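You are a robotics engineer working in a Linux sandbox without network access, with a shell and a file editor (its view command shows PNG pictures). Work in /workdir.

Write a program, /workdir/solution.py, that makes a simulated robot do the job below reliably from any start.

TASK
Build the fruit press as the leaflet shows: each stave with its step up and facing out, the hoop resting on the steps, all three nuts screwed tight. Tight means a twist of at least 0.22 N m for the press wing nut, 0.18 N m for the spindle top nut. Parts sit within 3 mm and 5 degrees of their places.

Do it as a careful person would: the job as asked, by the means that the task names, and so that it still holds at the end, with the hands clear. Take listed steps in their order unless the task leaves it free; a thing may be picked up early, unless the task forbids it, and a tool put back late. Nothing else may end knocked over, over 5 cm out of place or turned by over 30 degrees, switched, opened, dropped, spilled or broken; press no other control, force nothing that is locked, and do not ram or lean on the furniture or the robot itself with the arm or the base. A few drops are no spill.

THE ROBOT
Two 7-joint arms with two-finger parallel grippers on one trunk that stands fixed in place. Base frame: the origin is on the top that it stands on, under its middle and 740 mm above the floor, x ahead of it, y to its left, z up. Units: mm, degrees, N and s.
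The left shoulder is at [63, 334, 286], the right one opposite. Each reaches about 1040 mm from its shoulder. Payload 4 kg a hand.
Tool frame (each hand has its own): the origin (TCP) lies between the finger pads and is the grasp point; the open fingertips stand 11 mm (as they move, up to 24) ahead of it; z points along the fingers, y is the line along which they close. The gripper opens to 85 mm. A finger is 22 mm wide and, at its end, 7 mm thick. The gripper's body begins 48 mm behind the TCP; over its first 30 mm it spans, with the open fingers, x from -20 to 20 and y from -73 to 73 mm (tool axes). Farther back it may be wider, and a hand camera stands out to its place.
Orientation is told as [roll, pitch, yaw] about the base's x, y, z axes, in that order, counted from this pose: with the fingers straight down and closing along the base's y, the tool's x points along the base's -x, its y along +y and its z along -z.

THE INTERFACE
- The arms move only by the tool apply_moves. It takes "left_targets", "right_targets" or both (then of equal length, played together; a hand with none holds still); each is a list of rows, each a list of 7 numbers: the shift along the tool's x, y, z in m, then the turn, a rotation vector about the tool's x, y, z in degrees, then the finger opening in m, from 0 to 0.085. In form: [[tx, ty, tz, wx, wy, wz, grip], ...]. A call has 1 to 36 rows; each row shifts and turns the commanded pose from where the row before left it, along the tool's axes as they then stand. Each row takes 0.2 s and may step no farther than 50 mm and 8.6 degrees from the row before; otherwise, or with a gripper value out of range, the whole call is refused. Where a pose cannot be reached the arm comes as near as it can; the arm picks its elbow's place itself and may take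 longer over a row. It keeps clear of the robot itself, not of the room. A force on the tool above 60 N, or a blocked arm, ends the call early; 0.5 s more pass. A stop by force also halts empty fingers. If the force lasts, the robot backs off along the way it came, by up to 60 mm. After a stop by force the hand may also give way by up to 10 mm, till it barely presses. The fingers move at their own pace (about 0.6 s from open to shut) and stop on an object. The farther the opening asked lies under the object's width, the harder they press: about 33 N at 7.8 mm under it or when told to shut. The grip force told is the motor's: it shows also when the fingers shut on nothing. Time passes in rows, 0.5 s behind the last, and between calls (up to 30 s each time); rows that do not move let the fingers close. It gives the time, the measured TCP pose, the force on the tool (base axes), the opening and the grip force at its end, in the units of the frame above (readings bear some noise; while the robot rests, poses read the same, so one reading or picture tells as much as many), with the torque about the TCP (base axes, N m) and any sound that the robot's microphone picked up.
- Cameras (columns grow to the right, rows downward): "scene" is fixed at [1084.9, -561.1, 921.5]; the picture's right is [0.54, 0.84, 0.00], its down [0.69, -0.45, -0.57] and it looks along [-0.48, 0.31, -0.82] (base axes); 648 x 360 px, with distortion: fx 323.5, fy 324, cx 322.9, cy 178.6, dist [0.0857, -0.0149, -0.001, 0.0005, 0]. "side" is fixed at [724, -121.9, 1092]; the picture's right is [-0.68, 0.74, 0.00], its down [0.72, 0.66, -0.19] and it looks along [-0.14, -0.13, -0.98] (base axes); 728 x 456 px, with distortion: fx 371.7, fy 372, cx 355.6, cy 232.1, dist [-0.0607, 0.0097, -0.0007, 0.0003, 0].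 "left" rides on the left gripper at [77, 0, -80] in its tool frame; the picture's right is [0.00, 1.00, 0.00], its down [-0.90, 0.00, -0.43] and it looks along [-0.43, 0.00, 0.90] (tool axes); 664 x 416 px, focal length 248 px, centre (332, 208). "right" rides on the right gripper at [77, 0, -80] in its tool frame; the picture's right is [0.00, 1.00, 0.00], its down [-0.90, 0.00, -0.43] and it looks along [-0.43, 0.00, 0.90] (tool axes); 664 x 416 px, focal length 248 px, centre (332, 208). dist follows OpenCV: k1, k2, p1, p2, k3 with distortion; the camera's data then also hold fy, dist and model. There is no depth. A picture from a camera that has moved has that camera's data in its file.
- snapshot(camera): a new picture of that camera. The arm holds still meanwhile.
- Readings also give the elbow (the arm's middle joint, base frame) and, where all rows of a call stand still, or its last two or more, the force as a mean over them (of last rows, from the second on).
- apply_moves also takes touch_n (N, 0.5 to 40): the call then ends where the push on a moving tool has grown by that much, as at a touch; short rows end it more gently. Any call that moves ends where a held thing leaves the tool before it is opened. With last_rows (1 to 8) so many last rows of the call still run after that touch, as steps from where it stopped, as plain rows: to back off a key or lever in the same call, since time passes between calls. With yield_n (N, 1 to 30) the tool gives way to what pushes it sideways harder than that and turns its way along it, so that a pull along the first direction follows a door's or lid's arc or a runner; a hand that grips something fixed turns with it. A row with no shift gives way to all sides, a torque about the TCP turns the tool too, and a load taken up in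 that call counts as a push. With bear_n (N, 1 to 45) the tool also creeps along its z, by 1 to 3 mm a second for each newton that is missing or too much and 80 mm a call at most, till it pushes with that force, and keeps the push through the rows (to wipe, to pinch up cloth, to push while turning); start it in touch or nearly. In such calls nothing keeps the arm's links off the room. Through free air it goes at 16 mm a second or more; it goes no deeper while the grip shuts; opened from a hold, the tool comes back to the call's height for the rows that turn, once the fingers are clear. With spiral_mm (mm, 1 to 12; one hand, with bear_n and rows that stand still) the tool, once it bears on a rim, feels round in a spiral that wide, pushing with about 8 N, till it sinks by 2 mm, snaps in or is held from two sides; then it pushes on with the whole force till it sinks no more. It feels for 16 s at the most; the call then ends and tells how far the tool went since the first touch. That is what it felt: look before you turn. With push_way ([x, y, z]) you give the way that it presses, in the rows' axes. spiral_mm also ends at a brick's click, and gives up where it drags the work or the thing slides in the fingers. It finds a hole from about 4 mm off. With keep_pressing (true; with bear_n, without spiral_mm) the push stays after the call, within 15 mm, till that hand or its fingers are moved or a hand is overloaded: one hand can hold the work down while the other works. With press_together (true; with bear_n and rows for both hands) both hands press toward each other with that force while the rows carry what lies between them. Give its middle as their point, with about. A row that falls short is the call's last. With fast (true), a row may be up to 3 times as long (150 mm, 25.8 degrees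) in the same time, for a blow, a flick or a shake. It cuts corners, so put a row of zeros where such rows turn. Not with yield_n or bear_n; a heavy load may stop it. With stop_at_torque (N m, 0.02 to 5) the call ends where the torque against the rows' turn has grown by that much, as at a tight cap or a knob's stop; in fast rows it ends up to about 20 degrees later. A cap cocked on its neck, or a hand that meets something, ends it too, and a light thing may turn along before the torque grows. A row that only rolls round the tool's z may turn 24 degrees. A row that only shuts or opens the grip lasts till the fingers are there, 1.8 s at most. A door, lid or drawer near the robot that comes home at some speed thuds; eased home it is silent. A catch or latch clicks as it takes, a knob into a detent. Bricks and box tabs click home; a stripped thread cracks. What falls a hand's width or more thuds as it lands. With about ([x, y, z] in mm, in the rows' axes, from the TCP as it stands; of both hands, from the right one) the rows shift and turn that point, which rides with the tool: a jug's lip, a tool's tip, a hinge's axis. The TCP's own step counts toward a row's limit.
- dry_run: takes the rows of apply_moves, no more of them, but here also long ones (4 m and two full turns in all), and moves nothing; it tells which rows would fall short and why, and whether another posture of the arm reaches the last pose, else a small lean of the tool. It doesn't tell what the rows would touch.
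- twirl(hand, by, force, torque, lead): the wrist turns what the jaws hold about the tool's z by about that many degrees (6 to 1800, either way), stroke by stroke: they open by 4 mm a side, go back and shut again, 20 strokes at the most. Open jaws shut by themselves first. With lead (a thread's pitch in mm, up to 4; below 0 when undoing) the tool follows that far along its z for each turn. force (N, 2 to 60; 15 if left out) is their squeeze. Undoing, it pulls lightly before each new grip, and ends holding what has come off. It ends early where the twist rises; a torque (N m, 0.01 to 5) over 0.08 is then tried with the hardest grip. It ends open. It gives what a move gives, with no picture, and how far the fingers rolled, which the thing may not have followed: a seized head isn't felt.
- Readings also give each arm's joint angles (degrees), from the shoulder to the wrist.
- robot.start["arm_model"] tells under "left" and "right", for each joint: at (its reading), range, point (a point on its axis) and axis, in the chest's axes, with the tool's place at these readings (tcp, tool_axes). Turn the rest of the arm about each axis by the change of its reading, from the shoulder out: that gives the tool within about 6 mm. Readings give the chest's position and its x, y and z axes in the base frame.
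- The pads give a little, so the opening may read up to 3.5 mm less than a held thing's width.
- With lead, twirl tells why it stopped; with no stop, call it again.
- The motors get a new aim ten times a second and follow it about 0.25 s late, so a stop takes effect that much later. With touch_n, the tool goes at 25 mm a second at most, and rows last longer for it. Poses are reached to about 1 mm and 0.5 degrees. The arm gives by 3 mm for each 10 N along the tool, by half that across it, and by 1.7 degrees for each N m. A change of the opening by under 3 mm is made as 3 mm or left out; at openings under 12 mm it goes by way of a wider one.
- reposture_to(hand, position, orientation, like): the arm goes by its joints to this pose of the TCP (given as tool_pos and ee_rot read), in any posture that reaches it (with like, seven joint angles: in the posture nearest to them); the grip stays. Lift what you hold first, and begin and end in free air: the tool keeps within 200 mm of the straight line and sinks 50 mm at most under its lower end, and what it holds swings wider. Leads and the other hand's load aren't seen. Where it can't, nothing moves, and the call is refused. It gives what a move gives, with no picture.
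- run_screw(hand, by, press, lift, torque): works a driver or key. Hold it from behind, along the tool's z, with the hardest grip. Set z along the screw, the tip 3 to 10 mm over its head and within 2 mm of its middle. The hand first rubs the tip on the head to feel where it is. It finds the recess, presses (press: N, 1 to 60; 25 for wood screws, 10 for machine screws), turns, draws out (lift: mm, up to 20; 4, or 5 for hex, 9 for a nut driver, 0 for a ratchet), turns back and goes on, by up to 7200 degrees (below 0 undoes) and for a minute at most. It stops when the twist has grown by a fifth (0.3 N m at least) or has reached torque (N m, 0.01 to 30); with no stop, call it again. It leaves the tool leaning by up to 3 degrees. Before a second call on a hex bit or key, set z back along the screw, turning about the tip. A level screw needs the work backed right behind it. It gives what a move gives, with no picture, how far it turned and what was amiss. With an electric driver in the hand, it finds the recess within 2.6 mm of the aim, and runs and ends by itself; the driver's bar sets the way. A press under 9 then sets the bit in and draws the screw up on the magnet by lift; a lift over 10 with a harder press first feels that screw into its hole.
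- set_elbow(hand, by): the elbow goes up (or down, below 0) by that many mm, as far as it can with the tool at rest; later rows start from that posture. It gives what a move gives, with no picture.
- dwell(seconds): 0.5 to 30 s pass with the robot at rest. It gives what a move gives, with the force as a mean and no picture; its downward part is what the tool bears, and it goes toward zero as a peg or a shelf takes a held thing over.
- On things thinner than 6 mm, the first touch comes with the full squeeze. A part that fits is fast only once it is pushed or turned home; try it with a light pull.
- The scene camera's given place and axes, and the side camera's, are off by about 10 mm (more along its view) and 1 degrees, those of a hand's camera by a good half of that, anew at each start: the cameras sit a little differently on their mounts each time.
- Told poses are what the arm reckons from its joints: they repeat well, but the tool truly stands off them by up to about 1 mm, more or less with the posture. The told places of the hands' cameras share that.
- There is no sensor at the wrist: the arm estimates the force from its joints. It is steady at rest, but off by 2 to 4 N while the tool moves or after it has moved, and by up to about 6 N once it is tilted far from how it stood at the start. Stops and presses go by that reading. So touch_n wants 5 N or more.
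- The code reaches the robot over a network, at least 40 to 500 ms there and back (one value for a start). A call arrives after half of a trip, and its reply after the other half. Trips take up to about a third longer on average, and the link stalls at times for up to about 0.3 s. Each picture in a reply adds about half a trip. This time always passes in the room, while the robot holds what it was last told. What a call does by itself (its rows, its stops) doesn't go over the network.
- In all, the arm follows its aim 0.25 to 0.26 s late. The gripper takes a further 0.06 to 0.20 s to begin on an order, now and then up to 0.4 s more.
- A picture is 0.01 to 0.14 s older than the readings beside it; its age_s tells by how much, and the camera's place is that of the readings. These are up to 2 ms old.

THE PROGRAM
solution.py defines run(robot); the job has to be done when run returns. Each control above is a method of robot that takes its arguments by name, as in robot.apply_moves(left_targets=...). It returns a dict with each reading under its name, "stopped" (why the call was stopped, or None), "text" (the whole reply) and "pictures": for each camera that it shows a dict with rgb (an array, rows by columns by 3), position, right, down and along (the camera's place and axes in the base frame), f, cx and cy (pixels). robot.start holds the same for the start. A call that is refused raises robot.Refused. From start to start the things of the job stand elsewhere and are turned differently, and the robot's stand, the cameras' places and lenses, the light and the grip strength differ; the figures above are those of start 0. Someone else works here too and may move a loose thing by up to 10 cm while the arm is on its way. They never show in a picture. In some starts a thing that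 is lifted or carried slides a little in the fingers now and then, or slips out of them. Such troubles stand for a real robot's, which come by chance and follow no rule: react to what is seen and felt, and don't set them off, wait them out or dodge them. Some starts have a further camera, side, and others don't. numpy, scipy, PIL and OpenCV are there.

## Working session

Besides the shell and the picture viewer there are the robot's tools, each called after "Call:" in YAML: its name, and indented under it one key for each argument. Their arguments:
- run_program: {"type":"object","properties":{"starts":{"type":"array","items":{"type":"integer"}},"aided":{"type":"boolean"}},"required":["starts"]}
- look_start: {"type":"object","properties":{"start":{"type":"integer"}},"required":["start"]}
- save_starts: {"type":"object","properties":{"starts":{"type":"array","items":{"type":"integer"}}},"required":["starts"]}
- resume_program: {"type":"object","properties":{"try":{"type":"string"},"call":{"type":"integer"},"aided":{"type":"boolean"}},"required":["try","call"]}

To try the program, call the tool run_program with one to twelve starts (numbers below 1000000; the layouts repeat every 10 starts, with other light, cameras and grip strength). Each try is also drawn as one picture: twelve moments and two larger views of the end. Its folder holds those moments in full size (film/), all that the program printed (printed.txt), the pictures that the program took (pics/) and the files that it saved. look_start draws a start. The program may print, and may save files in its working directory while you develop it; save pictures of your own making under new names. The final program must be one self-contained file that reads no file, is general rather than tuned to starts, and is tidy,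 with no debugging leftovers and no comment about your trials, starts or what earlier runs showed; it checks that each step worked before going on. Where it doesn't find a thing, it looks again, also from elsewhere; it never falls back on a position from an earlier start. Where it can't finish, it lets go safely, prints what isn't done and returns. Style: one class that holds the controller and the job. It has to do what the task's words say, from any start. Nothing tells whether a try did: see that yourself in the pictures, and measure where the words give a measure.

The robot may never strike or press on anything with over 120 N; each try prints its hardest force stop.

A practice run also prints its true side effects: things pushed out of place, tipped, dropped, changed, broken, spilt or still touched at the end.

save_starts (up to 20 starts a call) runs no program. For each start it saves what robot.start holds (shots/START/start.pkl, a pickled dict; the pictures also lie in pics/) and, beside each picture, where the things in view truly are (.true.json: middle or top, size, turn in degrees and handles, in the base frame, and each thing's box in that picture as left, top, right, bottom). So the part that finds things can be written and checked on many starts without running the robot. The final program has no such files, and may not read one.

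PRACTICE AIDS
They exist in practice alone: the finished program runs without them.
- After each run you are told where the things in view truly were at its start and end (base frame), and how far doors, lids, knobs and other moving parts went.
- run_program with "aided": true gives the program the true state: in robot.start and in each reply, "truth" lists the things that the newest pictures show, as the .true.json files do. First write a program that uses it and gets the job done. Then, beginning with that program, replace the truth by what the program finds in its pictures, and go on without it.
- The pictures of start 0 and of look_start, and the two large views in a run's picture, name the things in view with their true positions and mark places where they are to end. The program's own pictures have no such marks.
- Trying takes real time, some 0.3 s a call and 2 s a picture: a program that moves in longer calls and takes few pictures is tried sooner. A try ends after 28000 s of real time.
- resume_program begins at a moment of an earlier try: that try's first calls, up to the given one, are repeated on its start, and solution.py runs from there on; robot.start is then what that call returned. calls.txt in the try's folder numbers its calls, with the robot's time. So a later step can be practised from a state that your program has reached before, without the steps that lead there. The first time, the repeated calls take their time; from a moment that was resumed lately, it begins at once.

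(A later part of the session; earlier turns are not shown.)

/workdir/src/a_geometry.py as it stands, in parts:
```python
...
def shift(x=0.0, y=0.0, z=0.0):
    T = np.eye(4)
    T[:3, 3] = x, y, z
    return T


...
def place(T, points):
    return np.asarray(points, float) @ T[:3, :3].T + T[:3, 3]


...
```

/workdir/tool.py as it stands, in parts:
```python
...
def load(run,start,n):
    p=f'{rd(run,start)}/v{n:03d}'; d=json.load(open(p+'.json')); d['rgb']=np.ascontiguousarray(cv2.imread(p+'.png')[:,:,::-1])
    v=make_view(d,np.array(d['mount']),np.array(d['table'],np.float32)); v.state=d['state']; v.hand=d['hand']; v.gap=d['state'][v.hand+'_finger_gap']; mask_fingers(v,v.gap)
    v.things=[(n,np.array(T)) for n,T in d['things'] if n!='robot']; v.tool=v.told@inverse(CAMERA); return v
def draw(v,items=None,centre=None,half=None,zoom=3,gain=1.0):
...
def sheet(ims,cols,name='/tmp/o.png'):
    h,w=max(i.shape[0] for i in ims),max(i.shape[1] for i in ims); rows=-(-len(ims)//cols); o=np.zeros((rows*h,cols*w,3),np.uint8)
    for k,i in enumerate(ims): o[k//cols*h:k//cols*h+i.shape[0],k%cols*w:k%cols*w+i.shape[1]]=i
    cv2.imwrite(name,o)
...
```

```bash
cd /workdir && cat cov.py; for s in 40 41 42 43 44 45 47 48; do echo "=== $s"; sed -n '/==== wing nut/,/==== bar/p' runs/021_start$s/log.txt | grep -E "^(EXAMINED|PLAN|Setback|LANDED|====)" | cut -c1-210; done
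```

```text
"""planner coverage at the nut stage"""
import sys; sys.argv=sys.argv; 
from fake import *
def world(n,upto='wing nut'):
    d=Seer(Fake(n)); d.world=parse(open(f'/workdir/worlds/{n}.txt').read()); d.place_all(d.fixtures); d.place_all([p for p in d.parts if not p.carrier])
    for s,T in zip(d.staves,d.ring.seat@SLOTS): s.seat=T
    for p in d.parts:
        if p.name==upto: break
        p.carrier=d.base; d.set_pose(p,d.base.pose@p.seat)
    for h in HANDS:
        d.robot.q[h]=rest_posture(d.arms[h])[0]; d.robot.T[h]=rest_pose(d.arms[h]); d.aims[h]=rest_pose(d.arms[h])
    d.readings=d.robot.reply(); return d
def picks(d,p):
    out=[]
    for h in HANDS:
        r=d.rate_places(h,p,[p.pose],np.ones(len(p.grips),bool)).scores[0]
        W=np.array([g.width for g in p.grips])
        out.append(h[0]+' '+' '.join(f'w{w}:{(r[W==w]>-np.inf).sum()}/{r[W==w].max():.1f}' for w in dict.fromkeys(W) if (r[W==w]>-np.inf).any()))
    return ' | '.join(out)
if __name__=='__main__':
  for n in map(int,sys.argv[1:]):
    d=world(n)
    if n==1: d.upper_parts[4].pose=parse('\n   a [319.4, -147.4, 17.0] rpy [91.0, 18.0, 57.3]')['a'][0]
    for p in d.upper_parts[3:5]:
        builtins.print(n,show(p.pose),picks(d,p))
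        try: d.plan(p)
        except RuntimeError as e: builtins.print('   FAIL',e)
=== 40
==== wing nut: call 277, t559.1, real 873 s, cpu 92 s, 199 MB
EXAMINED wing nut True [474.9, -356.8, 8.8] rpy [90.0, 0.0, -138.0]
PLAN wing nut right final False score -11.1 w42 grip [0.0, -20.1, 22.6] rpy [0.0, 50.0, -90.0] tilt 40->32 to [457.0, 45.4, 2.7] rpy [-18.0, 0.0, 30.0] 10.3s
Setback with the wing nut: the hand was stopped on its way.
EXAMINED wing nut True [508.7, -28.1, 0.0] rpy [-0.0, -0.0, 72.0]
EXAMINED wing nut True [508.7, -28.1, 0.0] rpy [-0.0, -0.0, 72.0]
PLAN wing nut right final True score 4.7 w42 grip [0.0, 0.0, 28.9] rpy [0.0, 0.0, -90.0] tilt 0->0 to [475.4, -182.8, 186.0] rpy [0.0, 0.0, 5.7] 1.8s
LANDED wing nut True calls 2 [-0.1, -0.1, 7.1] [-0.1, 0.1, 0.0]
EXAMINED wing nut True [475.9, -181.9, 186.0] rpy [-0.0, -0.0, 67.0]
==== wing nut: call 382, t832.9, real 1443 s, cpu 127 s, 228 MB
EXAMINED wing nut True [178.0, -376.6, 13.1] rpy [119.9, 0.1, -37.4]
PLAN wing nut right final False score -26.8 w11 grip [7.2, 26.4, 5.5] rpy [90.0, 0.0, 150.0] tilt 41->30 to [206.6, -189.7, 26.3] rpy [90.0, -0.0, 89.9] 22.1s
Setback with the wing nut: the hand was stopped on its way.
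EXAMINED wing nut True [210.8, -408.8, 0.0] rpy [0.0, 0.0, 163.7]
EXAMINED wing nut True [210.8, -408.8, 0.0] rpy [0.0, 0.0, 163.7]
PLAN wing nut right final False score -5.0 w42 grip [0.0, 7.7, 27.2] rpy [0.0, -50.0, -90.0] tilt 50->50 to [377.1, 46.3, 0.0] rpy [0.0, 0.0, 90.0] 4.0s
EXAMINED wing nut True [377.0, 47.6, 0.0] rpy [0.0, 0.0, 90.6]
PLAN wing nut right final True score 4.5 w42 grip [0.0, 0.0, 28.9] rpy [0.0, 0.0, -90.0] tilt 0->0 to [638.7, -165.7, 186.0] rpy [0.0, 0.0, 5.6] 1.8s
LANDED wing nut True calls 2 [-0.6, -0.6, 7.3] [0.1, 0.0, -0.3]
==== bar: call 478, t1138.2, real 2032 s, cpu 180 s, 228 MB
=== 41
==== wing nut: call 313, t623.5, real 954 s, cpu 104 s, 200 MB
EXAMINED wing nut True [202.2, -236.1, 18.5] rpy [-92.8, -22.7, 14.3]
PLAN wing nut left final False score -0.9 w22.0R grip [14.1, -17.7, 7.0] rpy [115.3, -43.2, 1.0] tilt 16->16 to [383.2, 45.5, 16.5] rpy [-92.8, -22.7, 14.3] 4.7s
EXAMINED wing nut True [383.3, 49.3, 8.6] rpy [89.9, 19.0, -153.7]
PLAN wing nut left final False score -21.6 w17.2 grip [0.0, 22.4, 8.6] rpy [-90.0, 0.0, 0.0] tilt 19->0 to [207.7, -257.9, 26.3] rpy [90.0, 0.0, 89.5] 44.1s
EXAMINED wing nut True [206.3, -258.6, 23.9] rpy [90.0, -0.0, 89.6]
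PLAN wing nut left final False score -7.2 w42 grip [0.0, 14.2, 23.7] rpy [0.0, -60.0, -90.0] tilt 30->42 to [380.9, 55.2, 2.7] rpy [18.0, 0.0, 120.0] 10.0s
EXAMINED wing nut True [381.5, 54.9, 0.0] rpy [-0.0, -0.0, -58.9]
PLAN wing nut left final True score 3.0 w42 grip [0.0, 0.0, 28.9] rpy [0.0, 0.0, 90.0] tilt 0->0 to [479.0, -168.4, 186.0] rpy [0.0, 0.0, 92.5] 3.3s
LANDED wing nut True calls 2 [-0.2, -0.4, 7.1] [0.2, -0.4, -0.0]
==== wing nut: call 422, t942.5, real 1596 s, cpu 166 s, 233 MB
EXAMINED wing nut True [350.7, -391.7, 9.1] rpy [-90.5, -20.2, 31.3]
PLAN wing nut left final False score -1.2 w20.0R grip [16.2, -23.7, 7.2] rpy [34.8, -57.1, 88.4] tilt 32->32 to [430.8, 30.1, 10.1] rpy [-90.5, -20.2, -58.7] 4.6s
Setback with the wing nut: the fingers did not get hold of it.
EXAMINED wing nut True [351.5, -392.8, 8.7] rpy [90.4, 18.2, -160.5]
PLAN wing nut left final False score -1.0 w20.0R grip [-16.4, 22.9, 4.4] rpy [-48.2, 59.4, 81.1] tilt 32->32 to [442.6, 25.8, 9.7] rpy [90.4, 18.2, -160.5] 4.7s
Setback with the wing nut: the fingers did not get hold of it.
EXAMINED wing nut True [350.7, -390.7, 8.7] rpy [-89.2, -19.7, 4.3]
PLAN wing nut left final False score -0.4 w22.0R grip [8.2, -22.0, 6.4] rpy [51.8, -43.7, 67.9] tilt 32->32 to [440.1, 25.3, 9.7] rpy [-89.2, -19.7, 4.3] 5.3s
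Setback with the wing nut: the hand was stopped on its way.
EXAMINED wing nut False None
EXAMINED wing nut False None
EXAMINED wing nut False None
EXAMINED wing nut False None
Setback with the wing nut: it is nowhere to be seen.
Setback with the wing nut: found no clear way for the hand.
Setback with the wing nut: found no clear way for the hand.
Setback with the wing nut: found no clear way for the hand.
Setback with the wing nut: found no clear way for the hand.
Setback with the wing nut: found no clear way for the hand.
Setback with the wing nut: found no clear way for the hand.
Setback with the wing nut: found no clear way for the hand.
Setback with the wing nut: found no clear way for the hand.
==== end 1223.2 real 1949 cpu 268
=== 42
==== wing nut: call 287, t603.5, real 968 s, cpu 91 s, 199 MB
EXAMINED wing nut True [140.2, -273.9, 14.8] rpy [89.6, -23.9, -49.7]
PLAN wing nut left final False score -0.5 w30.0R grip [15.7, 21.0, 13.0] rpy [161.1, -57.0, 82.0] tilt 32->32 to [465.1, 59.1, 11.0] rpy [89.6, -23.9, -4.7] 5.3s
Setback with the wing nut: the fingers did not get hold of it.
EXAMINED wing nut True [147.6, -267.4, 16.6] rpy [89.8, 17.1, -60.4]
PLAN wing nut left final False score -0.3 w36.0R grip [-10.8, 20.7, 6.0] rpy [-119.3, -56.2, 42.2] tilt 16->16 to [473.0, 54.0, 14.6] rpy [89.8, 17.1, -60.4] 4.5s
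Setback with the wing nut: the hand was stopped on its way.
EXAMINED wing nut True [143.4, -291.4, 21.2] rpy [121.4, -1.4, 87.1]
EXAMINED wing nut True [143.4, -291.4, 21.2] rpy [121.4, -1.4, 87.1]
PLAN wing nut left final False score -27.8 w11 grip [0.0, 28.1, 5.5] rpy [-90.0, 0.0, 0.0] tilt 31->0 to [153.2, -244.3, 26.3] rpy [90.0, 0.0, 92.0] 38.6s
Setback with the wing nut: found no clear way for the hand.
EXAMINED wing nut True [143.1, -293.7, 21.4] rpy [121.7, -1.8, 85.3]
PLAN wing nut left final False score -28.8 w11 grip [0.0, 28.1, 5.5] rpy [-90.0, 0.0, 0.0] tilt 32->0 to [205.0, -243.7, 26.3] rpy [90.0, 0.0, 91.9] 45.8s
EXAMINED wing nut True [205.8, -243.4, 23.3] rpy [90.0, 0.0, 91.7]
PLAN wing nut left final False score -10.3 w42 grip [0.0, 14.1, 27.3] rpy [0.0, -50.0, -90.0] tilt 40->50 to [464.3, 49.1, 0.0] rpy [0.0, 0.0, 0.0] 6.9s
EXAMINED wing nut True [463.8, 51.6, 0.0] rpy [0.0, -0.0, -0.5]
PLAN wing nut right final True score -0.3 w42 grip [0.0, 0.0, 28.9] rpy [0.0, 0.0, -90.0] tilt 0->0 to [482.7, -183.0, 186.0] rpy [0.0, 0.0, -5.6] 2.1s
LANDED wing nut True calls 6 [1.8, 0.9, 6.6] [0.1, -0.0, -0.3]
EXAMINED wing nut True [482.6, -179.1, 185.9] rpy [0.0, -0.0, -12.5]
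==== wing nut: call 468, t1135.7, real 1976 s, cpu 217 s, 266 MB
EXAMINED wing nut True [403.4, -330.5, 16.6] rpy [90.1, -18.4, -106.1]
PLAN wing nut right final False score -24.4 w11 grip [5.3, 26.3, 5.5] rpy [90.0, 0.0, 160.0] tilt 2->20 to [255.9, -171.5, 26.3] rpy [90.0, 0.0, 91.9] 31.3s
EXAMINED wing nut True [253.8, -165.5, 27.5] rpy [91.0, -21.2, 91.4]
PLAN wing nut right final False score -11.8 w42 grip [0.0, 19.6, 19.0] rpy [0.0, 80.0, 90.0] tilt 24->62 to [444.8, 52.0, 2.7] rpy [18.0, 0.0, 60.0] 7.2s
EXAMINED wing nut True [443.4, 52.9, 0.0] rpy [-0.0, 0.0, 60.3]
PLAN wing nut right final True score 4.7 w42 grip [0.0, 0.0, 28.9] rpy [0.0, 0.0, -90.0] tilt 0->0 to [646.5, -195.1, 186.0] rpy [0.0, 0.0, -5.0] 1.9s
LANDED wing nut True calls 4 [-0.6, -0.4, 8.0] [-0.1, 0.0, 0.0]
EXAMINED wing nut True [646.1, -197.1, 189.5] rpy [-0.0, -0.0, -30.6]
==== bar: call 587, t1483.9, real 2649 s, cpu 277 s, 266 MB
=== 43
==== wing nut: call 300, t655.5, real 1070 s, cpu 83 s, 199 MB
EXAMINED wing nut True [366.7, -343.2, 8.0] rpy [0.0, 0.0, 175.1]
PLAN wing nut right final False score -3.2 w42 grip [0.0, -2.3, 28.7] rpy [0.0, 10.0, -90.0] tilt 10->10 to [375.5, 41.1, 0.0] rpy [0.0, 0.0, 90.0] 16.5s
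EXAMINED wing nut True [372.5, 41.0, 0.0] rpy [0.0, -0.0, -88.5]
PLAN wing nut right final True score 4.4 w42 grip [0.0, 0.0, 28.9] rpy [0.0, 0.0, 90.0] tilt 0->0 to [473.5, -157.4, 186.0] rpy [0.0, 0.0, -1.0] 5.4s
LANDED wing nut True calls 2 [-0.4, -1.0, 6.6] [-0.2, 0.2, -0.0]
EXAMINED wing nut True [472.7, -158.1, 189.7] rpy [-0.4, -3.3, 50.8]
EXAMINED wing nut True [472.8, -158.4, 186.5] rpy [0.0, -0.0, 6.9]
EXAMINED wing nut True [472.4, -157.9, 185.8] rpy [0.0, -0.0, 8.6]
==== wing nut: call 466, t1055.6, real 1891 s, cpu 119 s, 199 MB
EXAMINED wing nut True [125.8, -213.8, 15.1] rpy [-128.2, -1.0, 86.7]
PLAN wing nut right final False score -0.9 w16.0R grip [0.4, -16.6, -13.4] rpy [179.0, -3.8, -87.9] tilt 48->48 to [349.3, 47.6, 16.1] rpy [-128.2, -1.0, -138.3] 90.6s
Setback with the wing nut: the fingers did not get hold of it.
EXAMINED wing nut True [124.6, -214.5, 13.3] rpy [121.7, 0.9, -80.5]
PLAN wing nut left final False score -25.3 w42 grip [0.0, 20.1, 8.4] rpy [180.0, -50.0, 90.0] tilt 8->40 to [361.0, -267.0, 26.3] rpy [90.0, 0.0, 85.2] 28.2s
EXAMINED wing nut True [356.6, -267.5, 24.4] rpy [-90.8, -3.0, -95.7]
PLAN wing nut left final False score -12.5 w42 grip [0.0, 13.2, 17.8] rpy [0.0, 80.0, 90.0] tilt 11->62 to [374.5, 41.6, 2.7] rpy [18.0, 0.0, 150.0] 13.3s
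EXAMINED wing nut True [370.3, 42.2, 0.0] rpy [-0.0, 0.0, 151.3]
PLAN wing nut right final True score -0.6 w42 grip [0.0, 0.0, 28.9] rpy [0.0, 0.0, 90.0] tilt 0->0 to [636.5, -159.1, 186.0] rpy [0.0, 0.0, -0.5] 2.2s
LANDED wing nut True calls 2 [-0.3, -1.0, 7.0] [-0.1, -0.1, -0.0]
==== bar: call 572, t1451.3, real 2674 s, cpu 261 s, 268 MB
=== 44
==== wing nut: call 267, t596.7, real 921 s, cpu 87 s, 201 MB
EXAMINED wing nut True [414.0, -299.2, 8.5] rpy [89.7, 15.9, 6.2]
PLAN wing nut right final False score -22.8 w17.2 grip [3.9, 22.1, 8.6] rpy [90.0, 0.0, 170.0] tilt 26->10 to [315.2, -259.1, 26.3] rpy [90.0, -0.0, 91.7] 23.0s
EXAMINED wing nut True [314.0, -259.8, 26.9] rpy [90.6, -4.7, 91.3]
PLAN wing nut right final False score -5.5 w42 grip [0.0, 14.2, 23.7] rpy [0.0, 60.0, 90.0] tilt 31->60 to [430.4, 51.7, 0.0] rpy [0.0, 0.0, 30.0] 6.3s
EXAMINED wing nut True [430.9, 52.7, 0.0] rpy [-0.0, -0.0, 28.2]
PLAN wing nut right final True score 4.7 w42 grip [0.0, 0.0, 28.9] rpy [0.0, 0.0, -90.0] tilt 0->0 to [468.4, -167.8, 186.0] rpy [0.0, 0.0, -0.3] 4.1s
LANDED wing nut True calls 2 [0.1, -0.4, 8.4] [0.0, -0.3, -0.1]
EXAMINED wing nut True [468.1, -168.8, 185.6] rpy [-0.0, 0.0, -14.3]
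==== wing nut: call 388, t953.4, real 1669 s, cpu 138 s, 227 MB
EXAMINED wing nut True [375.5, -127.1, 16.8] rpy [90.7, 18.9, 90.1]
PLAN wing nut right final False score -21.5 w17.2 grip [0.0, 22.4, 8.6] rpy [90.0, 0.0, 180.0] tilt 19->0 to [366.9, -258.0, 26.3] rpy [90.0, -0.0, 91.6] 25.3s
EXAMINED wing nut True [368.9, -257.6, 27.0] rpy [92.3, 11.8, 91.2]
PLAN wing nut right final False score -16.2 w42 grip [0.0, -16.2, 18.4] rpy [0.0, -80.0, 90.0] tilt 17->10 to [208.9, -192.2, 26.3] rpy [-90.0, -0.0, -88.4] 34.2s
EXAMINED wing nut True [209.5, -192.1, 26.8] rpy [90.0, 0.0, 91.8]
PLAN wing nut right final False score -4.9 w42 grip [0.0, 12.6, 26.1] rpy [0.0, 50.0, 90.0] tilt 40->50 to [449.4, 52.4, 0.0] rpy [0.0, 0.0, 30.0] 13.8s
EXAMINED wing nut True [449.7, 53.1, 0.0] rpy [0.0, -0.0, 29.7]
PLAN wing nut right final True score 4.7 w42 grip [0.0, 0.0, 28.9] rpy [0.0, 0.0, -90.0] tilt 0->0 to [631.4, -167.8, 186.0] rpy [0.0, 0.0, -0.1] 4.1s
LANDED wing nut True calls 2 [0.0, -0.6, 8.0] [0.0, -0.2, -0.2]
==== bar: call 498, t1325.3, real 2365 s, cpu 230 s, 227 MB
=== 45
==== wing nut: call 281, t644.2, real 993 s, cpu 98 s, 200 MB
EXAMINED wing nut True [136.7, -339.6, 16.8] rpy [90.1, -7.2, 81.9]
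PLAN wing nut right final False score -12.6 w42 grip [0.0, -20.1, 22.6] rpy [0.0, 50.0, -90.0] tilt 41->32 to [370.6, 50.2, 2.7] rpy [-18.0, 0.0, -120.0] 1.9s
Setback with the wing nut: the fingers did not get hold of it.
EXAMINED wing nut True [137.3, -339.5, 17.4] rpy [89.6, -21.8, 27.6]
PLAN wing nut right final False score -11.0 w42 grip [0.0, 13.9, 31.7] rpy [0.0, -20.0, -90.0] tilt 71->20 to [370.6, 50.2, 0.0] rpy [0.0, 0.0, -30.0] 3.4s
Setback with the wing nut: the hand was stopped on its way.
PLAN wing nut right final False score -2.1 w26.0R grip [15.8, 22.9, 18.7] rpy [-8.4, 41.3, 62.6] tilt 48->48 to [361.0, 53.2, 10.4] rpy [89.6, -21.8, 72.6] 7.2s
Setback with the wing nut: the hand was stopped on its way.
PLAN wing nut right final False score -2.7 w18.0R grip [20.4, 18.9, 2.9] rpy [78.9, 37.0, 104.0] tilt 48->48 to [367.5, 40.6, 10.4] rpy [89.6, -21.8, 162.6] 6.9s
Setback with the wing nut: the fingers did not get hold of it.
EXAMINED wing nut True [114.2, -348.9, 8.6] rpy [89.9, -19.4, 32.8]
EXAMINED wing nut True [114.2, -348.9, 8.6] rpy [89.9, -19.4, 32.8]
Setback with the wing nut: no grip brings it to its place.
EXAMINED wing nut True [114.3, -349.0, 8.7] rpy [89.1, -20.1, 32.9]
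Setback with the wing nut: no grip brings it to its place.
EXAMINED wing nut True [114.4, -349.1, 8.8] rpy [90.3, -19.7, 32.5]
Setback with the wing nut: no grip brings it to its place.
EXAMINED wing nut True [114.3, -349.1, 8.8] rpy [89.8, -19.8, 32.7]
Setback with the wing nut: no grip brings it to its place.
EXAMINED wing nut True [114.3, -348.9, 9.0] rpy [90.8, -19.6, 33.1]
Setback with the wing nut: no grip brings it to its place.
EXAMINED wing nut True [114.2, -348.9, 8.8] rpy [90.1, -19.5, 33.1]
Setback with the wing nut: no grip brings it to its place.
EXAMINED wing nut True [114.1, -349.0, 9.0] rpy [90.7, -19.7, 33.1]
Setback with the wing nut: no grip brings it to its place.
EXAMINED wing nut True [114.1, -349.1, 9.0] rpy [90.6, -20.0, 32.8]
Setback with the wing nut: no grip brings it to its place.
==== end 893.6 real 1344 cpu 209
=== 47
==== wing nut: call 338, t623.8, real 983 s, cpu 103 s, 199 MB
EXAMINED wing nut True [129.7, -254.9, 8.8] rpy [90.0, -0.0, -75.0]
PLAN wing nut left final False score -19.0 w42 grip [0.0, 18.7, 13.0] rpy [180.0, -70.0, 90.0] tilt 20->20 to [262.0, -244.7, 26.3] rpy [90.0, 0.0, 89.2] 25.4s
EXAMINED wing nut True [263.2, -246.0, 24.7] rpy [92.7, 1.7, 88.9]
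PLAN wing nut left final False score -7.5 w42 grip [0.0, -14.2, 23.7] rpy [0.0, -60.0, 90.0] tilt 33->42 to [392.2, 58.1, 2.7] rpy [-18.0, 0.0, 150.0] 16.1s
EXAMINED wing nut True [393.2, 59.6, 0.0] rpy [-0.0, -0.0, 151.8]
PLAN wing nut left final True score 3.3 w42 grip [0.0, 0.0, 28.9] rpy [0.0, 0.0, -90.0] tilt 0->0 to [471.4, -168.4, 186.0] rpy [0.0, 0.0, -159.5] 5.0s
LANDED wing nut True calls 4 [-0.6, 0.1, 5.8] [0.0, 0.1, 0.2]
==== wing nut: call 435, t932.1, real 1630 s, cpu 154 s, 226 MB
EXAMINED wing nut True [297.0, -363.1, 8.5] rpy [85.1, 15.1, -53.8]
PLAN wing nut left final False score -32.3 w11 grip [-5.9, 27.8, 5.5] rpy [90.0, 0.0, -160.0] tilt 7->20 to [376.2, -247.7, 26.3] rpy [90.0, 0.0, -90.7] 22.4s
EXAMINED wing nut True [376.1, -246.9, 25.0] rpy [95.3, 1.1, -88.6]
PLAN wing nut left final False score -10.8 w42 grip [0.0, 16.0, 24.7] rpy [0.0, 60.0, 90.0] tilt 35->60 to [472.4, 38.1, 0.0] rpy [0.0, 0.0, 150.0] 8.5s
EXAMINED wing nut True [471.9, 36.5, 0.0] rpy [-0.0, -0.0, 150.3]
PLAN wing nut right final True score -0.3 w42 grip [0.0, 0.0, 28.9] rpy [0.0, 0.0, -90.0] tilt 0->0 to [633.4, -195.0, 186.0] rpy [0.0, 0.0, -9.2] 2.3s
LANDED wing nut True calls 2 [0.1, -0.2, 7.9] [-0.2, -0.1, -0.1]
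==== bar: call 529, t1205.4, real 2151 s, cpu 204 s, 226 MB
=== 48
==== wing nut: call 415, t839.6, real 1226 s, cpu 161 s, 225 MB
EXAMINED wing nut True [460.2, -359.2, 8.8] rpy [90.0, -0.0, -105.2]
PLAN wing nut left final False score -14.9 w42 grip [0.0, 18.6, 25.9] rpy [0.0, -40.0, -90.0] tilt 50->40 to [449.7, 52.5, 0.0] rpy [0.0, 0.0, 120.0] 13.5s
EXAMINED wing nut True [449.7, 52.6, 0.0] rpy [0.0, 0.0, 120.8]
PLAN wing nut left final True score 3.9 w42 grip [0.0, 0.0, 28.9] rpy [0.0, 0.0, 90.0] tilt 0->0 to [467.7, -168.1, 186.0] rpy [0.0, 0.0, -89.6] 1.8s
LANDED wing nut True calls 2 [0.4, -1.1, 7.0] [-0.4, -0.3, -0.2]
==== wing nut: call 495, t1084.0, real 1746 s, cpu 185 s, 228 MB
EXAMINED wing nut True [398.2, -141.2, 17.1] rpy [-100.4, -40.6, -150.9]
PLAN wing nut left final False score -31.6 w11 grip [-15.8, 22.4, 5.5] rpy [-90.0, 0.0, 50.0] tilt 12->50 to [374.2, -259.6, 26.3] rpy [90.0, 0.0, -90.0] 28.7s
Setback with the wing nut: the fingers did not get hold of it.
EXAMINED wing nut True [402.9, -137.3, 15.5] rpy [-93.1, -40.0, -172.5]
PLAN wing nut left final False score -33.0 w11 grip [-15.8, 22.4, 5.5] rpy [-90.0, 0.0, 50.0] tilt 10->50 to [374.2, -259.6, 26.3] rpy [90.0, 0.0, -90.0] 31.0s
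Setback with the wing nut: the fingers did not get hold of it.
EXAMINED wing nut True [408.7, -138.6, 9.0] rpy [-91.5, -19.1, 178.5]
PLAN wing nut left final False score -32.2 w11 grip [-15.8, 22.4, 5.5] rpy [90.0, 0.0, -130.0] tilt 31->50 to [374.2, -259.6, 26.3] rpy [90.0, 0.0, -90.0] 36.4s
EXAMINED wing nut True [373.5, -260.1, 23.9] rpy [90.7, -16.8, -89.9]
PLAN wing nut left final False score -16.1 w42 grip [0.0, -17.8, 25.2] rpy [0.0, -50.0, 90.0] tilt 43->50 to [370.2, 52.0, 0.0] rpy [0.0, 0.0, -60.0] 8.8s
EXAMINED wing nut True [370.6, 52.8, 0.0] rpy [-0.0, 0.0, -62.6]
PLAN wing nut right final True score -0.5 w42 grip [0.0, 0.0, 28.9] rpy [0.0, 0.0, -90.0] tilt 0->0 to [632.2, -167.4, 186.0] rpy [0.0, 0.0, 0.5] 2.2s
LANDED wing nut True calls 2 [0.2, -0.6, 7.7] [0.2, -0.2, -0.1]
==== bar: call 613, t1484.5, real 2471 s, cpu 299 s, 228 MB
```

```bash
cd /workdir && sed -n '/==== wing nut/,$p' runs/021_start45/log.txt | head -75 | cut -c1-260
```

```text
==== wing nut: call 281, t644.2, real 993 s, cpu 98 s, 200 MB
#282 t650.0 r peek.travel 18 at [ 186.8 -311.5   69.7] [23.2 18.3 67.8] F [0.3 2.8 1.9] Tz 0.26 gap 29.7 0.1 J [  18   31   10  138   -4   41 -122]
#283 t651.6 r travel.set_fingers 1 at [ 186.9 -311.5   69.9] [23.1 18.2 67.7] F [0.5 3.1 2. ] Tz 0.25 gap 84.7 0.1 J [  18   31   10  138   -4   41 -122]
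#284 snap v091
#285 t655.1 r peek.travel 8 at [ 192.3 -362.1   69.8] [23.3 18.3  7.6] F [-1.2  0.1  1.6] Tz -0.02 gap 84.7 0.2 J [ -16   31   20  139  -23   44 -119]
#286 snap v092
      examine wing nut 0.60 n276 by [-0.3, -0.9, -1.3] [-2.8, 0.9, 1.5]
      match wing nut near [147, -341, 17] 27t 0.62 n285 [136.7, -339.6, 14.4] rpy [90.1, -7.2, 81.9] 0.6s
      match wing nut near [147, -341, 17] 954t 0.61 n285 [136.7, -339.6, 14.2] rpy [89.9, -7.2, 82.0] 3.7s
EXAMINED wing nut True [136.7, -339.6, 16.8] rpy [90.1, -7.2, 81.9]
PLAN wing nut right final False score -12.6 w42 grip [0.0, -20.1, 22.6] rpy [0.0, 50.0, -90.0] tilt 41->32 to [370.6, 50.2, 2.7] rpy [-18.0, 0.0, -120.0] 1.9s
#287 t662.8 r travel.set_fingers 1 at [ 192.3 -362.    69.7] [23.2 18.3  7.8] F [-1.3  0.1  1.9] Tz -0.03 gap 56.0 0.1 J [ -16   31   20  139  -23   43 -119]
#288 t668.0 r fetch.travel 21 at [ 158.4 -345.2   93. ] [ -9.2 -39.9 178.1] F [ 2.7 -0.4  1.3] Tz 0.23 gap 56.0 0.0 J [-34  38 -27 133  12  54 -10]
#289 snap v093
      refit wing nut 0.31 n164 by [1.3, -0.6, -0.0] [0.3, -0.1, 1.3]
#290 t671.8 r fetch.grasp 4 10 at [ 159.2 -345.7   38.1] [ -9.8 -39.7 179.7] F [-0.3  2.3  2.9] Tz 0.42 gap 56.0 0.0 J [-31  48 -23 134  18  44 -13]
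#291 t673.5 r squeeze.set_fingers 1 at [ 158.7 -345.8   38.2] [ -9.8 -39.8 179.5] F [ 0.4 -0.1  0.1] Tz 0.03 gap 31.1 0.0 J [-31  48 -23 134  18  44 -13] 
      >> ['stopped in row 1 (right hand): the held thing left the tool; the commanded pose is now the measured one']
#292 t675.0 r grasp.set_fingers 1 at [ 158.6 -345.8   38. ] [ -9.8 -39.7 179.5] F [0.1 0.6 1.8] Tz 0.23 gap 56.3 0.1 J [-31  48 -23 134  18  44 -13]
#293 t676.3 r grasp.rise 2 at [ 158.4 -345.7   83.5] [ -9.7 -39.5 179.5] F [0.1 0.6 0.7] Tz 0.22 gap 56.3 0.0 J [-34  39 -27 134  13  52 -10]
Setback with the wing nut: the fingers did not get hold of it.
#294 t681.9 r peek.travel 22 at [ 194.2 -362.1   68.2] [23.1 18.1  7.5] F [-0.4 -0.2  2. ] Tz 0.05 gap 56.0 0.1 J [ -15   32   21  139  -24   43 -118]
#295 t683.2 r travel.set_fingers 1 at [ 194.2 -362.    68.3] [23.1 18.1  7.7] F [-0.3  0.2  2.1] Tz 0.07 gap 85.0 0.1 J [ -15   32   21  139  -24   43 -118]
#296 snap v094
#297 t692.2 r peek.travel 36 at [ 188.9 -370.1  113.6] [-27.4   8.9 -89.5] F [0.9 1.3 1.7] Tz 0.32 gap 85.0 0.0 J [-50  30 -45 133  19  55  82]
#298 t694.2 r peek.travel 5 at [ 187.9 -370.7   67.5] [-23.3  18.2 -67.7] F [ 0.9 -0.4  1.2] Tz 0.03 gap 85.0 0.2 J [-48  41 -44 135  30  49  93]
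#299 snap v095
      examine wing nut 0.14 n306 by [-0.0, 0.6, 0.9] [-1.4, 0.5, 0.8]
      match wing nut near [148, -341, 17] 27t 0.69 n272 [137.3, -339.5, 16.0] rpy [89.6, -21.8, 27.6] 0.3s
      match wing nut near [148, -341, 17] 954t 0.69 n272 [137.2, -339.5, 15.9] rpy [89.4, -22.0, 27.7] 6.5s
EXAMINED wing nut True [137.3, -339.5, 17.4] rpy [89.6, -21.8, 27.6]
PLAN wing nut right final False score -11.0 w42 grip [0.0, 13.9, 31.7] rpy [0.0, -20.0, -90.0] tilt 71->20 to [370.6, 50.2, 0.0] rpy [0.0, 0.0, -30.0] 3.4s
#300 t702.4 r travel.set_fingers 1 at [ 188.  -370.9   67.9] [-23.2  18.1 -67.6] F [ 1.6 -0.5  1.7] Tz 0.09 gap 56.0 0.1 J [-48  41 -44 135  30  49  93]
#301 t707.3 r fetch.travel 24 at [ 147.4 -370.2  333.5] [ 49.1  60.3 -17.2] F [0.9 1.5 5.6] Tz 0.65 gap 56.0 0.0 J [-105   44  -70  115   -8  103  153] 
      >> ["right hand out of reach, approached as far as the arm can: row 18 (row 18: the arm would meet the robot's body; short by 17.0 mm and 0.0 degrees)"]
Setback with the wing nut: the hand was stopped on its way.
PLAN wing nut right final False score -2.1 w26.0R grip [15.8, 22.9, 18.7] rpy [-8.4, 41.3, 62.6] tilt 48->48 to [361.0, 53.2, 10.4] rpy [89.6, -21.8, 72.6] 7.2s
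#302 t712.4 r travel.set_fingers 1 at [ 147.5 -370.2  333.6] [ 48.8  60.2 -17.5] F [1.  1.6 5.9] Tz 0.66 gap 33.9 0.0 J [-105   44  -70  115   -8  103  153]
#303 t719.4 r fetch.travel 33 at [ 150.8 -352.6  326.6] [  0.2 -48.1 110.9] F [-2.2 -0.5  4.4] Tz -0.07 gap 33.9 0.0 J [-64   5 -11 119 -11 104 -14] 
      >> ["right hand out of reach, approached as far as the arm can: row 28 (row 28: the arm would meet the robot's body; short by 32.0 mm and 0.0 degrees)"]
Setback with the wing nut: the hand was stopped on its way.
PLAN wing nut right final False score -2.7 w18.0R grip [20.4, 18.9, 2.9] rpy [78.9, 37.0, 104.0] tilt 48->48 to [367.5, 40.6, 10.4] rpy [89.6, -21.8, 162.6] 6.9s
#304 t724.2 r travel.set_fingers 1 at [ 150.9 -352.7  326.7] [  0.1 -48.1 110.9] F [-2.3 -0.5  4.2] Tz -0.06 gap 25.9 0.1 J [-64   5 -11 119 -11 104 -14]
#305 t728.8 r fetch.travel 16 at [ 149.4 -336.9   97.2] [ 29.4 -40.3 154.8] F [-1.3  0.9  0.8] Tz 0.41 gap 25.9 0.0 J [-12  44 -31 131  20  62 -52]
#306 snap v096
      refit wing nut 0.69 n150 by [2.5, -0.6, -0.1] [-0.2, 0.1, -0.9]
#307 t732.5 r fetch.grasp 4 10 at [ 152.4 -337.2   43. ] [ 29.1 -40.  154.5] F [ 1.2 -0.7  1.5] Tz 0.08 gap 25.9 0.0 J [-10  53 -27 130  25  54 -56]
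#308 t734.0 r squeeze.set_fingers 1 at [ 152.5 -337.2   42.9] [ 29.1 -40.  154. ] F [1.1 0.8 0.9] Tz 0.21 gap 0.0 19.3 J [-10  53 -27 130  25  54 -56]
#309 t735.6 r grasp.set_fingers 1 at [ 152.6 -337.2   43. ] [ 29.1 -40.  154. ] F [1.  1.  0.9] Tz 0.23 gap 25.9 0.0 J [-10  53 -27 130  25  54 -56]
#310 t736.9 r grasp.rise 2 at [ 152.3 -337.2   88.1] [ 28.9 -39.8 154.1] F [1.5 0.2 0.2] Tz 0.14 gap 25.9 0.2 J [-13  45 -30 130  20  61 -53]
Setback with the wing nut: the fingers did not get hold of it.
#311 t744.5 r peek.travel 31 at [ 194.8 -344.3   69. ] [23.2 18.1 37.7] F [-0.3 -1.2  1.8] Tz 0.19 gap 25.9 0.1 J [ -28   33  -21  136   10   42 -149]
#312 t746.0 r travel.set_fingers 1 at [ 195.  -344.2   69.3] [23.  18.  37.7] F [ 0.3 -0.6  1.8] Tz 0.17 gap 85.0 0.0 J [ -28   33  -21  136   10   42 -149]
#313 snap v097
#314 t755.2 r peek.travel 36 at [ 194.9 -352.5  269.2] [-27.8  -4.6 -88. ] F [ 0.7  0.4 -0.1] Tz 0.05 gap 85.0 0.1 J [-41   4 -44 119   6  86  86]
#315 t758.8 r peek.travel 13 at [ 195.1 -354.3   69.3] [-23.4  17.9 -37.9] F [-0.5  1.   0.3] Tz 0.16 gap 85.0 0.0 J [-23  37 -37 136  32  48 104]
#316 snap v098
      examine wing nut 0.10 n311 by [2.2, 0.2, 2.5] [-1.4, 1.1, -0.0]
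      match wing nut near [144, -349, 17] 27t 0.21 n289 [138.5, -340.7, 21.2] rpy [96.7, 7.2, -20.9] 0.5s
      match wing nut near [144, -349, 17] 954t 0.26 n249 [132.7, -355.9, 18.5] rpy [-167.1, -60.1, 72.1] 6.0s
      match wing nut near [113, -354, 10] 27t 0.41 n258 [112.7, -350.3, 8.6] rpy [87.5, -6.8, 34.7] 0.3s
      match wing nut near [113, -354, 10] 954t 0.62 n270 [113.7, -349.3, 7.8] rpy [89.0, -19.3, 33.9] 4.5s
      match wing nut near [126, -261, 10] 27t 0.37 n215 [127.0, -254.0, 6.9] rpy [101.8, -2.7, -60.5] 0.3s
      match wing nut near [126, -261, 10] 954t 0.61 n201 [129.1, -255.6, 12.7] rpy [121.2, -1.4, -69.9] 5.8s
#317 t774.4 r peek.travel 4 at [ 176.3 -377.8  104.9] [-23.   18.1 -67.7] F [-1.6  1.3  0.5] Tz 0.16 gap 85.0 0.2 J [-45  29 -36 136  18  52 110]
#318 snap v099
#319 t777.4 r peek.travel 5 at [ 138.9 -434.6   89.5] [-12.8  38.4 -94.8] F [ 1.1 -0.4  1.1] Tz 0.29 gap 85.0 0.0 J [-88  40 -29 129   9  55 140]
#320 snap v100
      examine wing nut 0.61 n252 by [0.5, 0.4, -0.5] [1.0, 0.6, -0.7]
      match wing nut near [119, -358, 9] 27t 0.55 n256 [114.3, -348.7, 7.8] rpy [90.9, -14.9, 33.7] 0.3s
      match wing nut near [119, -358, 9] 954t 0.61 n254 [114.2, -348.9, 8.1] rpy [89.9, -19.4, 32.8] 4.4s
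EXAMINED wing nut True [114.2, -348.9, 8.6] rpy [89.9, -19.4, 32.8]
EXAMINED wing nut True [114.2, -348.9, 8.6] rpy [89.9, -19.4, 32.8]
Setback with the wing nut: no grip brings it to its place.
#321 t787.9 r peek.travel 1 at [ 139.  -434.4   89.6] [-12.9  38.2 -94.6] F [ 0.9 -0.6  1.1] Tz 0.2 gap 85.0 0.0 J [-88  40 -29 129   9  55 139]
```

```bash
cd /workdir && export OMP_NUM_THREADS=1 && cat > /tmp/t.py <<'EOF'
import sys; sys.path.insert(0,'/workdir')
from tool import *
def P(p,r):
    T=shift(*p); T[:3,:3]=Rotation.from_euler('xyz',r,degrees=True).as_matrix(); return T
s=TH['wing nut'].shape; T=P([136.7,-339.6,16.8],[90.1,-7.2,81.9]); ims=[]
for n in (91,92,93):
    v=load(21,45,n); c=place(T,(0,0,10)); ims+= [draw(v,[],c,60,4,1.3),draw(v,[(s,T)],c,60,4,1.3)]
sheet(ims[0::2]+ims[1::2],3)
EOF
python /tmp/t.py
```

```text
(no output)
```

View /tmp/o.png

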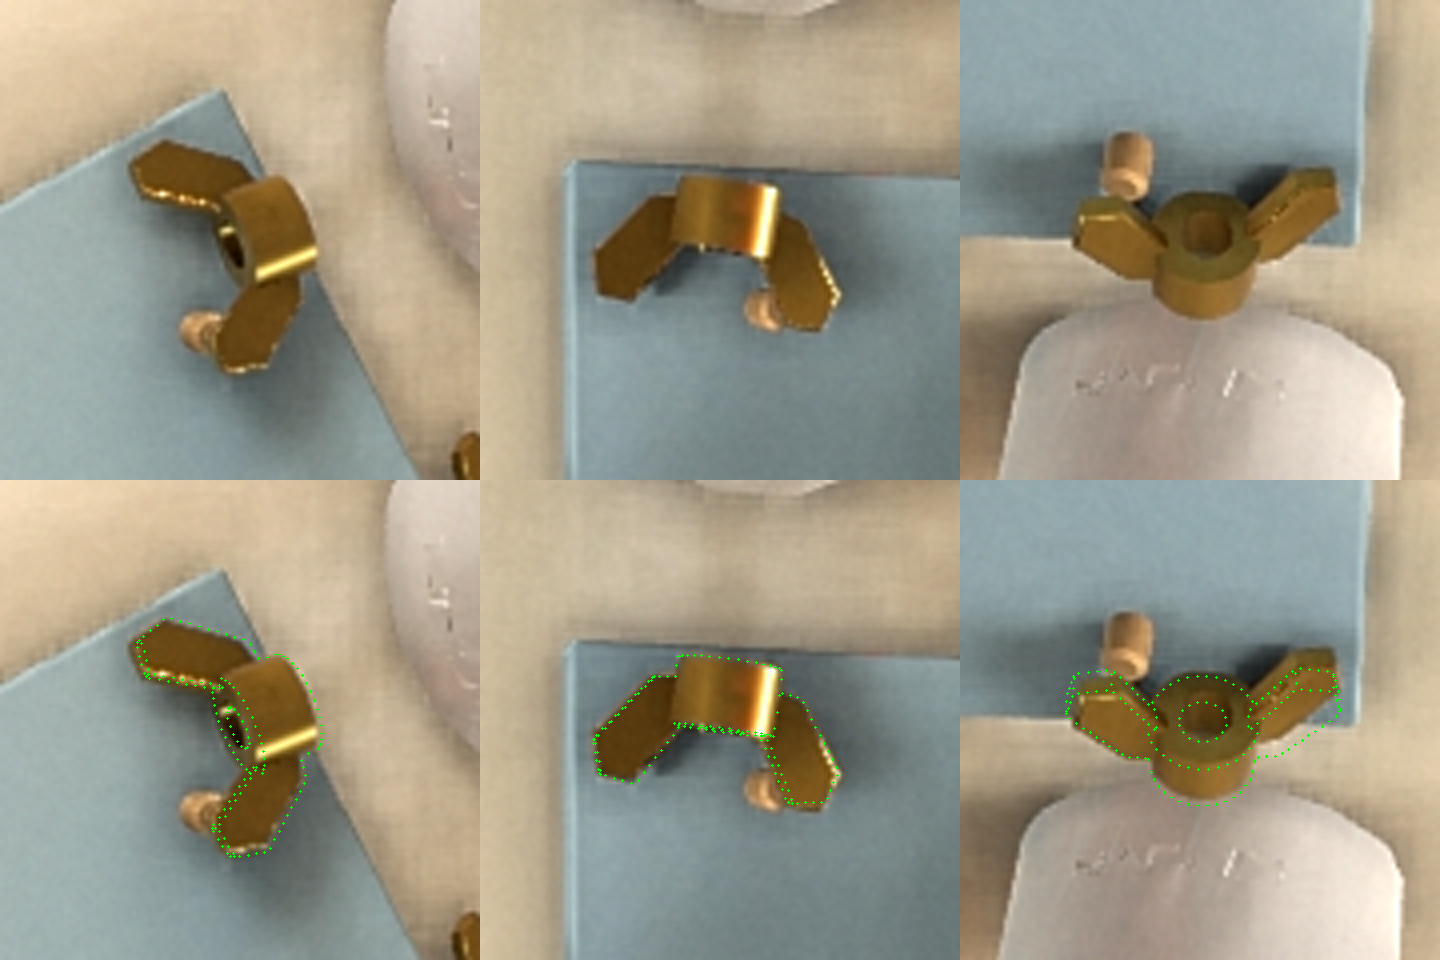

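```bash
cd /workdir && for s in 40 41 42 43 44 45 47 48 49; do echo "=== $s"; awk '/^====/{part=$2 " " $3} /^PLAN/{plan=$0} /^#/{last=$0} /held thing left|slipped|thud/{print part, "|", substr(last,1,120); print "      ", substr($0,1,200); print "      ", substr(plan,1,130)}' runs/021_start$s/log.txt; done; for s in 40 41 42 43; do tail -12 runs/021_start$s/printed.txt | cut -c1-300; done; ls runs/021_start40 | grep -v "^v\|^at"
```

```text
=== 40
wing nut: | #290 t594.1 r set_down.travel 22 at [464.1  35.2 117.5] [ -0.5  31.8 -59.5] F [ 0.4 -0.1 -1.5] Tz -0.16 gap 31.3 0.0 J [
             >> ['heard: thud', 'stopped in row 21 (right hand): the held thing left the tool; the commanded pose is now the measured one']
       PLAN wing nut right final False score -11.1 w42 grip [0.0, -20.1, 22.6] rpy [0.0, 50.0, -90.0] tilt 40->32 to [457.0, 45.4, 2.7] r
wing nut: | #339 t773.0 r screw.run_down 22 0.3 at [ 475.1 -181.4  215. ] [ -0.1   0.  -91.4] F [ 1.   1.4 -1.3] Tz -0.11 gap 31.3 0
             >> ['stopped in row 3 (right hand): the held thing left the tool; the commanded pose is now the measured one']
       PLAN wing nut right final True score 4.7 w42 grip [0.0, 0.0, 28.9] rpy [0.0, 0.0, -90.0] tilt 0->0 to [475.4, -182.8, 186.0] rpy [
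wing nut: | #395 t877.0 r set_down.travel 22 at [ 177.2 -379.2  128.8] [-31.2 -17.9 166.1] F [ 0.3 -0.5 -1.4] Tz -0.08 gap 0.0 25.3 
             >> ['stopped in row 4 (right hand): the held thing left the tool; the commanded pose is now the measured one']
       PLAN wing nut right final False score -26.8 w11 grip [7.2, 26.4, 5.5] rpy [90.0, 0.0, 150.0] tilt 41->30 to [206.6, -189.7, 26.3] 
=== 41
ring: call | #36 t110.1 r fit_in.travel 3 at [ 811.6 -210.7  147.8] [  0.  -17.8  25.1] F [ 1.1 -0.3 -0.2] Tz 0.01 gap 13.6 0.0 J [  
             >> ['stopped in row 3 (right hand): the held thing left the tool; the commanded pose is now the measured one']
       PLAN ring right final True score -1.2 w24.5 grip [-17.5, 48.1, 30.1] rpy [0.0, -18.0, -153.0] tilt 18->18 to [560.3, -165.1, 30.0]
wing nut: | #460 t1027.3 l set_down.travel 29 at [439.5  31.8 133. ] [-0.3 31.6 60.4] F [ 1.  -1.7 -0.3] Tz -0.03 gap 0.0 30.2 J [ -
             >> ['heard: thud', 'stopped in row 28 (left hand): the held thing left the tool; the commanded pose is now the measured one']
       PLAN wing nut left final False score -0.4 w22.0R grip [8.2, -22.0, 6.4] rpy [51.8, -43.7, 67.9] tilt 32->32 to [440.1, 25.3, 9.7] 
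=== 42
wing nut: | #314 t682.3 l set_down.travel 16 at [ 147.7 -259.3  113.9] [  -8.8  -13.6 -118.6] F [ 1.  -0.5  1.1] Tz -0.06 gap 0.0 20
             >> ['stopped in row 3 (left hand): the held thing left the tool; the commanded pose is now the measured one']
       PLAN wing nut left final False score -0.3 w36.0R grip [-10.8, 20.7, 6.0] rpy [-119.3, -56.2, 42.2] tilt 16->16 to [473.0, 54.0, 14
wing nut: | #421 t1046.5 r screw.run_down 22 0.3 at [ 485.9 -182.1  215. ] [  0.    0.1 150.4] F [ 1.3 -0.5  0.4] Tz 0.08 gap 31.3 0
             >> ['stopped in row 17 (right hand): the held thing left the tool; the commanded pose is now the measured one']
       PLAN wing nut right final True score -0.3 w42 grip [0.0, 0.0, 28.9] rpy [0.0, 0.0, -90.0] tilt 0->0 to [482.7, -183.0, 186.0] rpy 
wing nut: | #456 t1118.2 r screw.run_down 22 0.3 at [ 483.6 -181.   214.8] [   0.1    0.1 -147.2] F [1.1 0.  0.2] Tz 0.14 gap 30.0 0
             >> ['stopped in row 6 (right hand): the held thing left the tool; the commanded pose is now the measured one']
       PLAN wing nut right final True score -0.3 w42 grip [0.0, 0.0, 28.9] rpy [0.0, 0.0, -90.0] tilt 0->0 to [482.7, -183.0, 186.0] rpy 
=== 43
=== 44
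wing nut: | #376 t935.8 r screw.run_down 22 0.3 at [ 466.8 -167.   214.4] [   0.     0.  -163.4] F [-1.8  0.2 -0.9] Tz 0.09 gap 31.6
             >> ['stopped in row 8 (right hand): the held thing left the tool; the commanded pose is now the measured one']
       PLAN wing nut right final True score 4.7 w42 grip [0.0, 0.0, 28.9] rpy [0.0, 0.0, -90.0] tilt 0->0 to [468.4, -167.8, 186.0] rpy [
=== 45
wing nut: | #291 t673.5 r squeeze.set_fingers 1 at [ 158.7 -345.8   38.2] [ -9.8 -39.8 179.5] F [ 0.4 -0.1  0.1] Tz 0.03 gap 31.1 0.
             >> ['stopped in row 1 (right hand): the held thing left the tool; the commanded pose is now the measured one']
       PLAN wing nut right final False score -12.6 w42 grip [0.0, -20.1, 22.6] rpy [0.0, 50.0, -90.0] tilt 41->32 to [370.6, 50.2, 2.7] r
=== 47
=== 48
plunger: call | #361 t753.2 r travel.swing_to at [ 964.2 -332.9  130.8] [  -0.8   43.8 -176.1] F [-1.8 -1.  -0.9] Tz 0.33 gap 14.4 0.2 J
             >> ['stopped (right hand): the held thing left the tool; the commanded pose is now the measured one']
       PLAN plunger right final False score -6.9 w26 grip [-7.7, 0.0, 88.5] rpy [0.0, 50.0, 180.0] tilt 45->50 to [449.9, 52.2, 0.0] rpy 
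=== 49
ring: call | #59 t179.4 l press.press 36 7 at [417.3 125.4 198.3] [  0.  -33.4  97.6] F [ 3.3  0.7 -0.1] Tz 0.23 gap 13.2 0.0 J [ 27 
             >> ['stopped in row 14 (left hand): the held thing left the tool; the commanded pose is now the measured one']
       PLAN ring left final True score -6.8 w24.5 grip [-33.8, 39.9, 29.3] rpy [0.0, -34.0, -126.0] tilt 34->34 to [367.0, 130.3, 30.0] r
ring: call | #63 snap v018
       Setback with the ring: it slipped out of the fingers.
       PLAN ring left final True score -6.8 w24.5 grip [-33.8, 39.9, 29.3] rpy [0.0, -34.0, -126.0] tilt 34->34 to [367.0, 130.3, 30.0] r
stave: call | #311 t695.3 l fit_in.travel 13 at [360.8  39.6 269.3] [ 0.5  0.5 67.6] F [1.2 0.2 0.6] Tz -0.03 gap 0.0 21.8 J [ 18  21 
             >> ['heard: thud', 'stopped in row 9 (left hand): the held thing left the tool; the commanded pose is now the measured one']
       PLAN stave left final True score 2.9 w12 grip [0.0, 0.0, 82.5] rpy [0.0, 0.0, 0.0] tilt 0->0 to [415.6, 120.9, 30.0] rpy [0.0, 0.0
Setback with the wing nut: the hand was stopped on its way.
Setback with the wing nut: the hand was stopped on its way.
The press is built and its three nuts are tight.
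Setback with the wing nut: the hand was stopped on its way.
Setback with the wing nut: it is nowhere to be seen.
Setback with the wing nut: found no clear way for the hand.
Setback with the wing nut: found no clear way for the hand.
Setback with the wing nut: found no clear way for the hand.
Setback with the wing nut: found no clear way for the hand.
Setback with the wing nut: found no clear way for the hand.
Setback with the wing nut: found no clear way for the hand.
Setback with the wing nut: found no clear way for the hand.
Setback with the wing nut: found no clear way for the hand.
Giving up: the wing nut would not go in.
Not in place: wing nut, bar, top nut.
Setback with the wing nut: the fingers did not get hold of it.
Setback with the wing nut: the hand was stopped on its way.
Setback with the wing nut: found no clear way for the hand.
Setback with the bar: it is not where it was seen.
The press is built and its three nuts are tight.
Setback with the wing nut: the fingers did not get hold of it.
The press is built and its three nuts are tight.
calls.txt
film
film.png
log.txt
pics
printed.txt
solution.py
```

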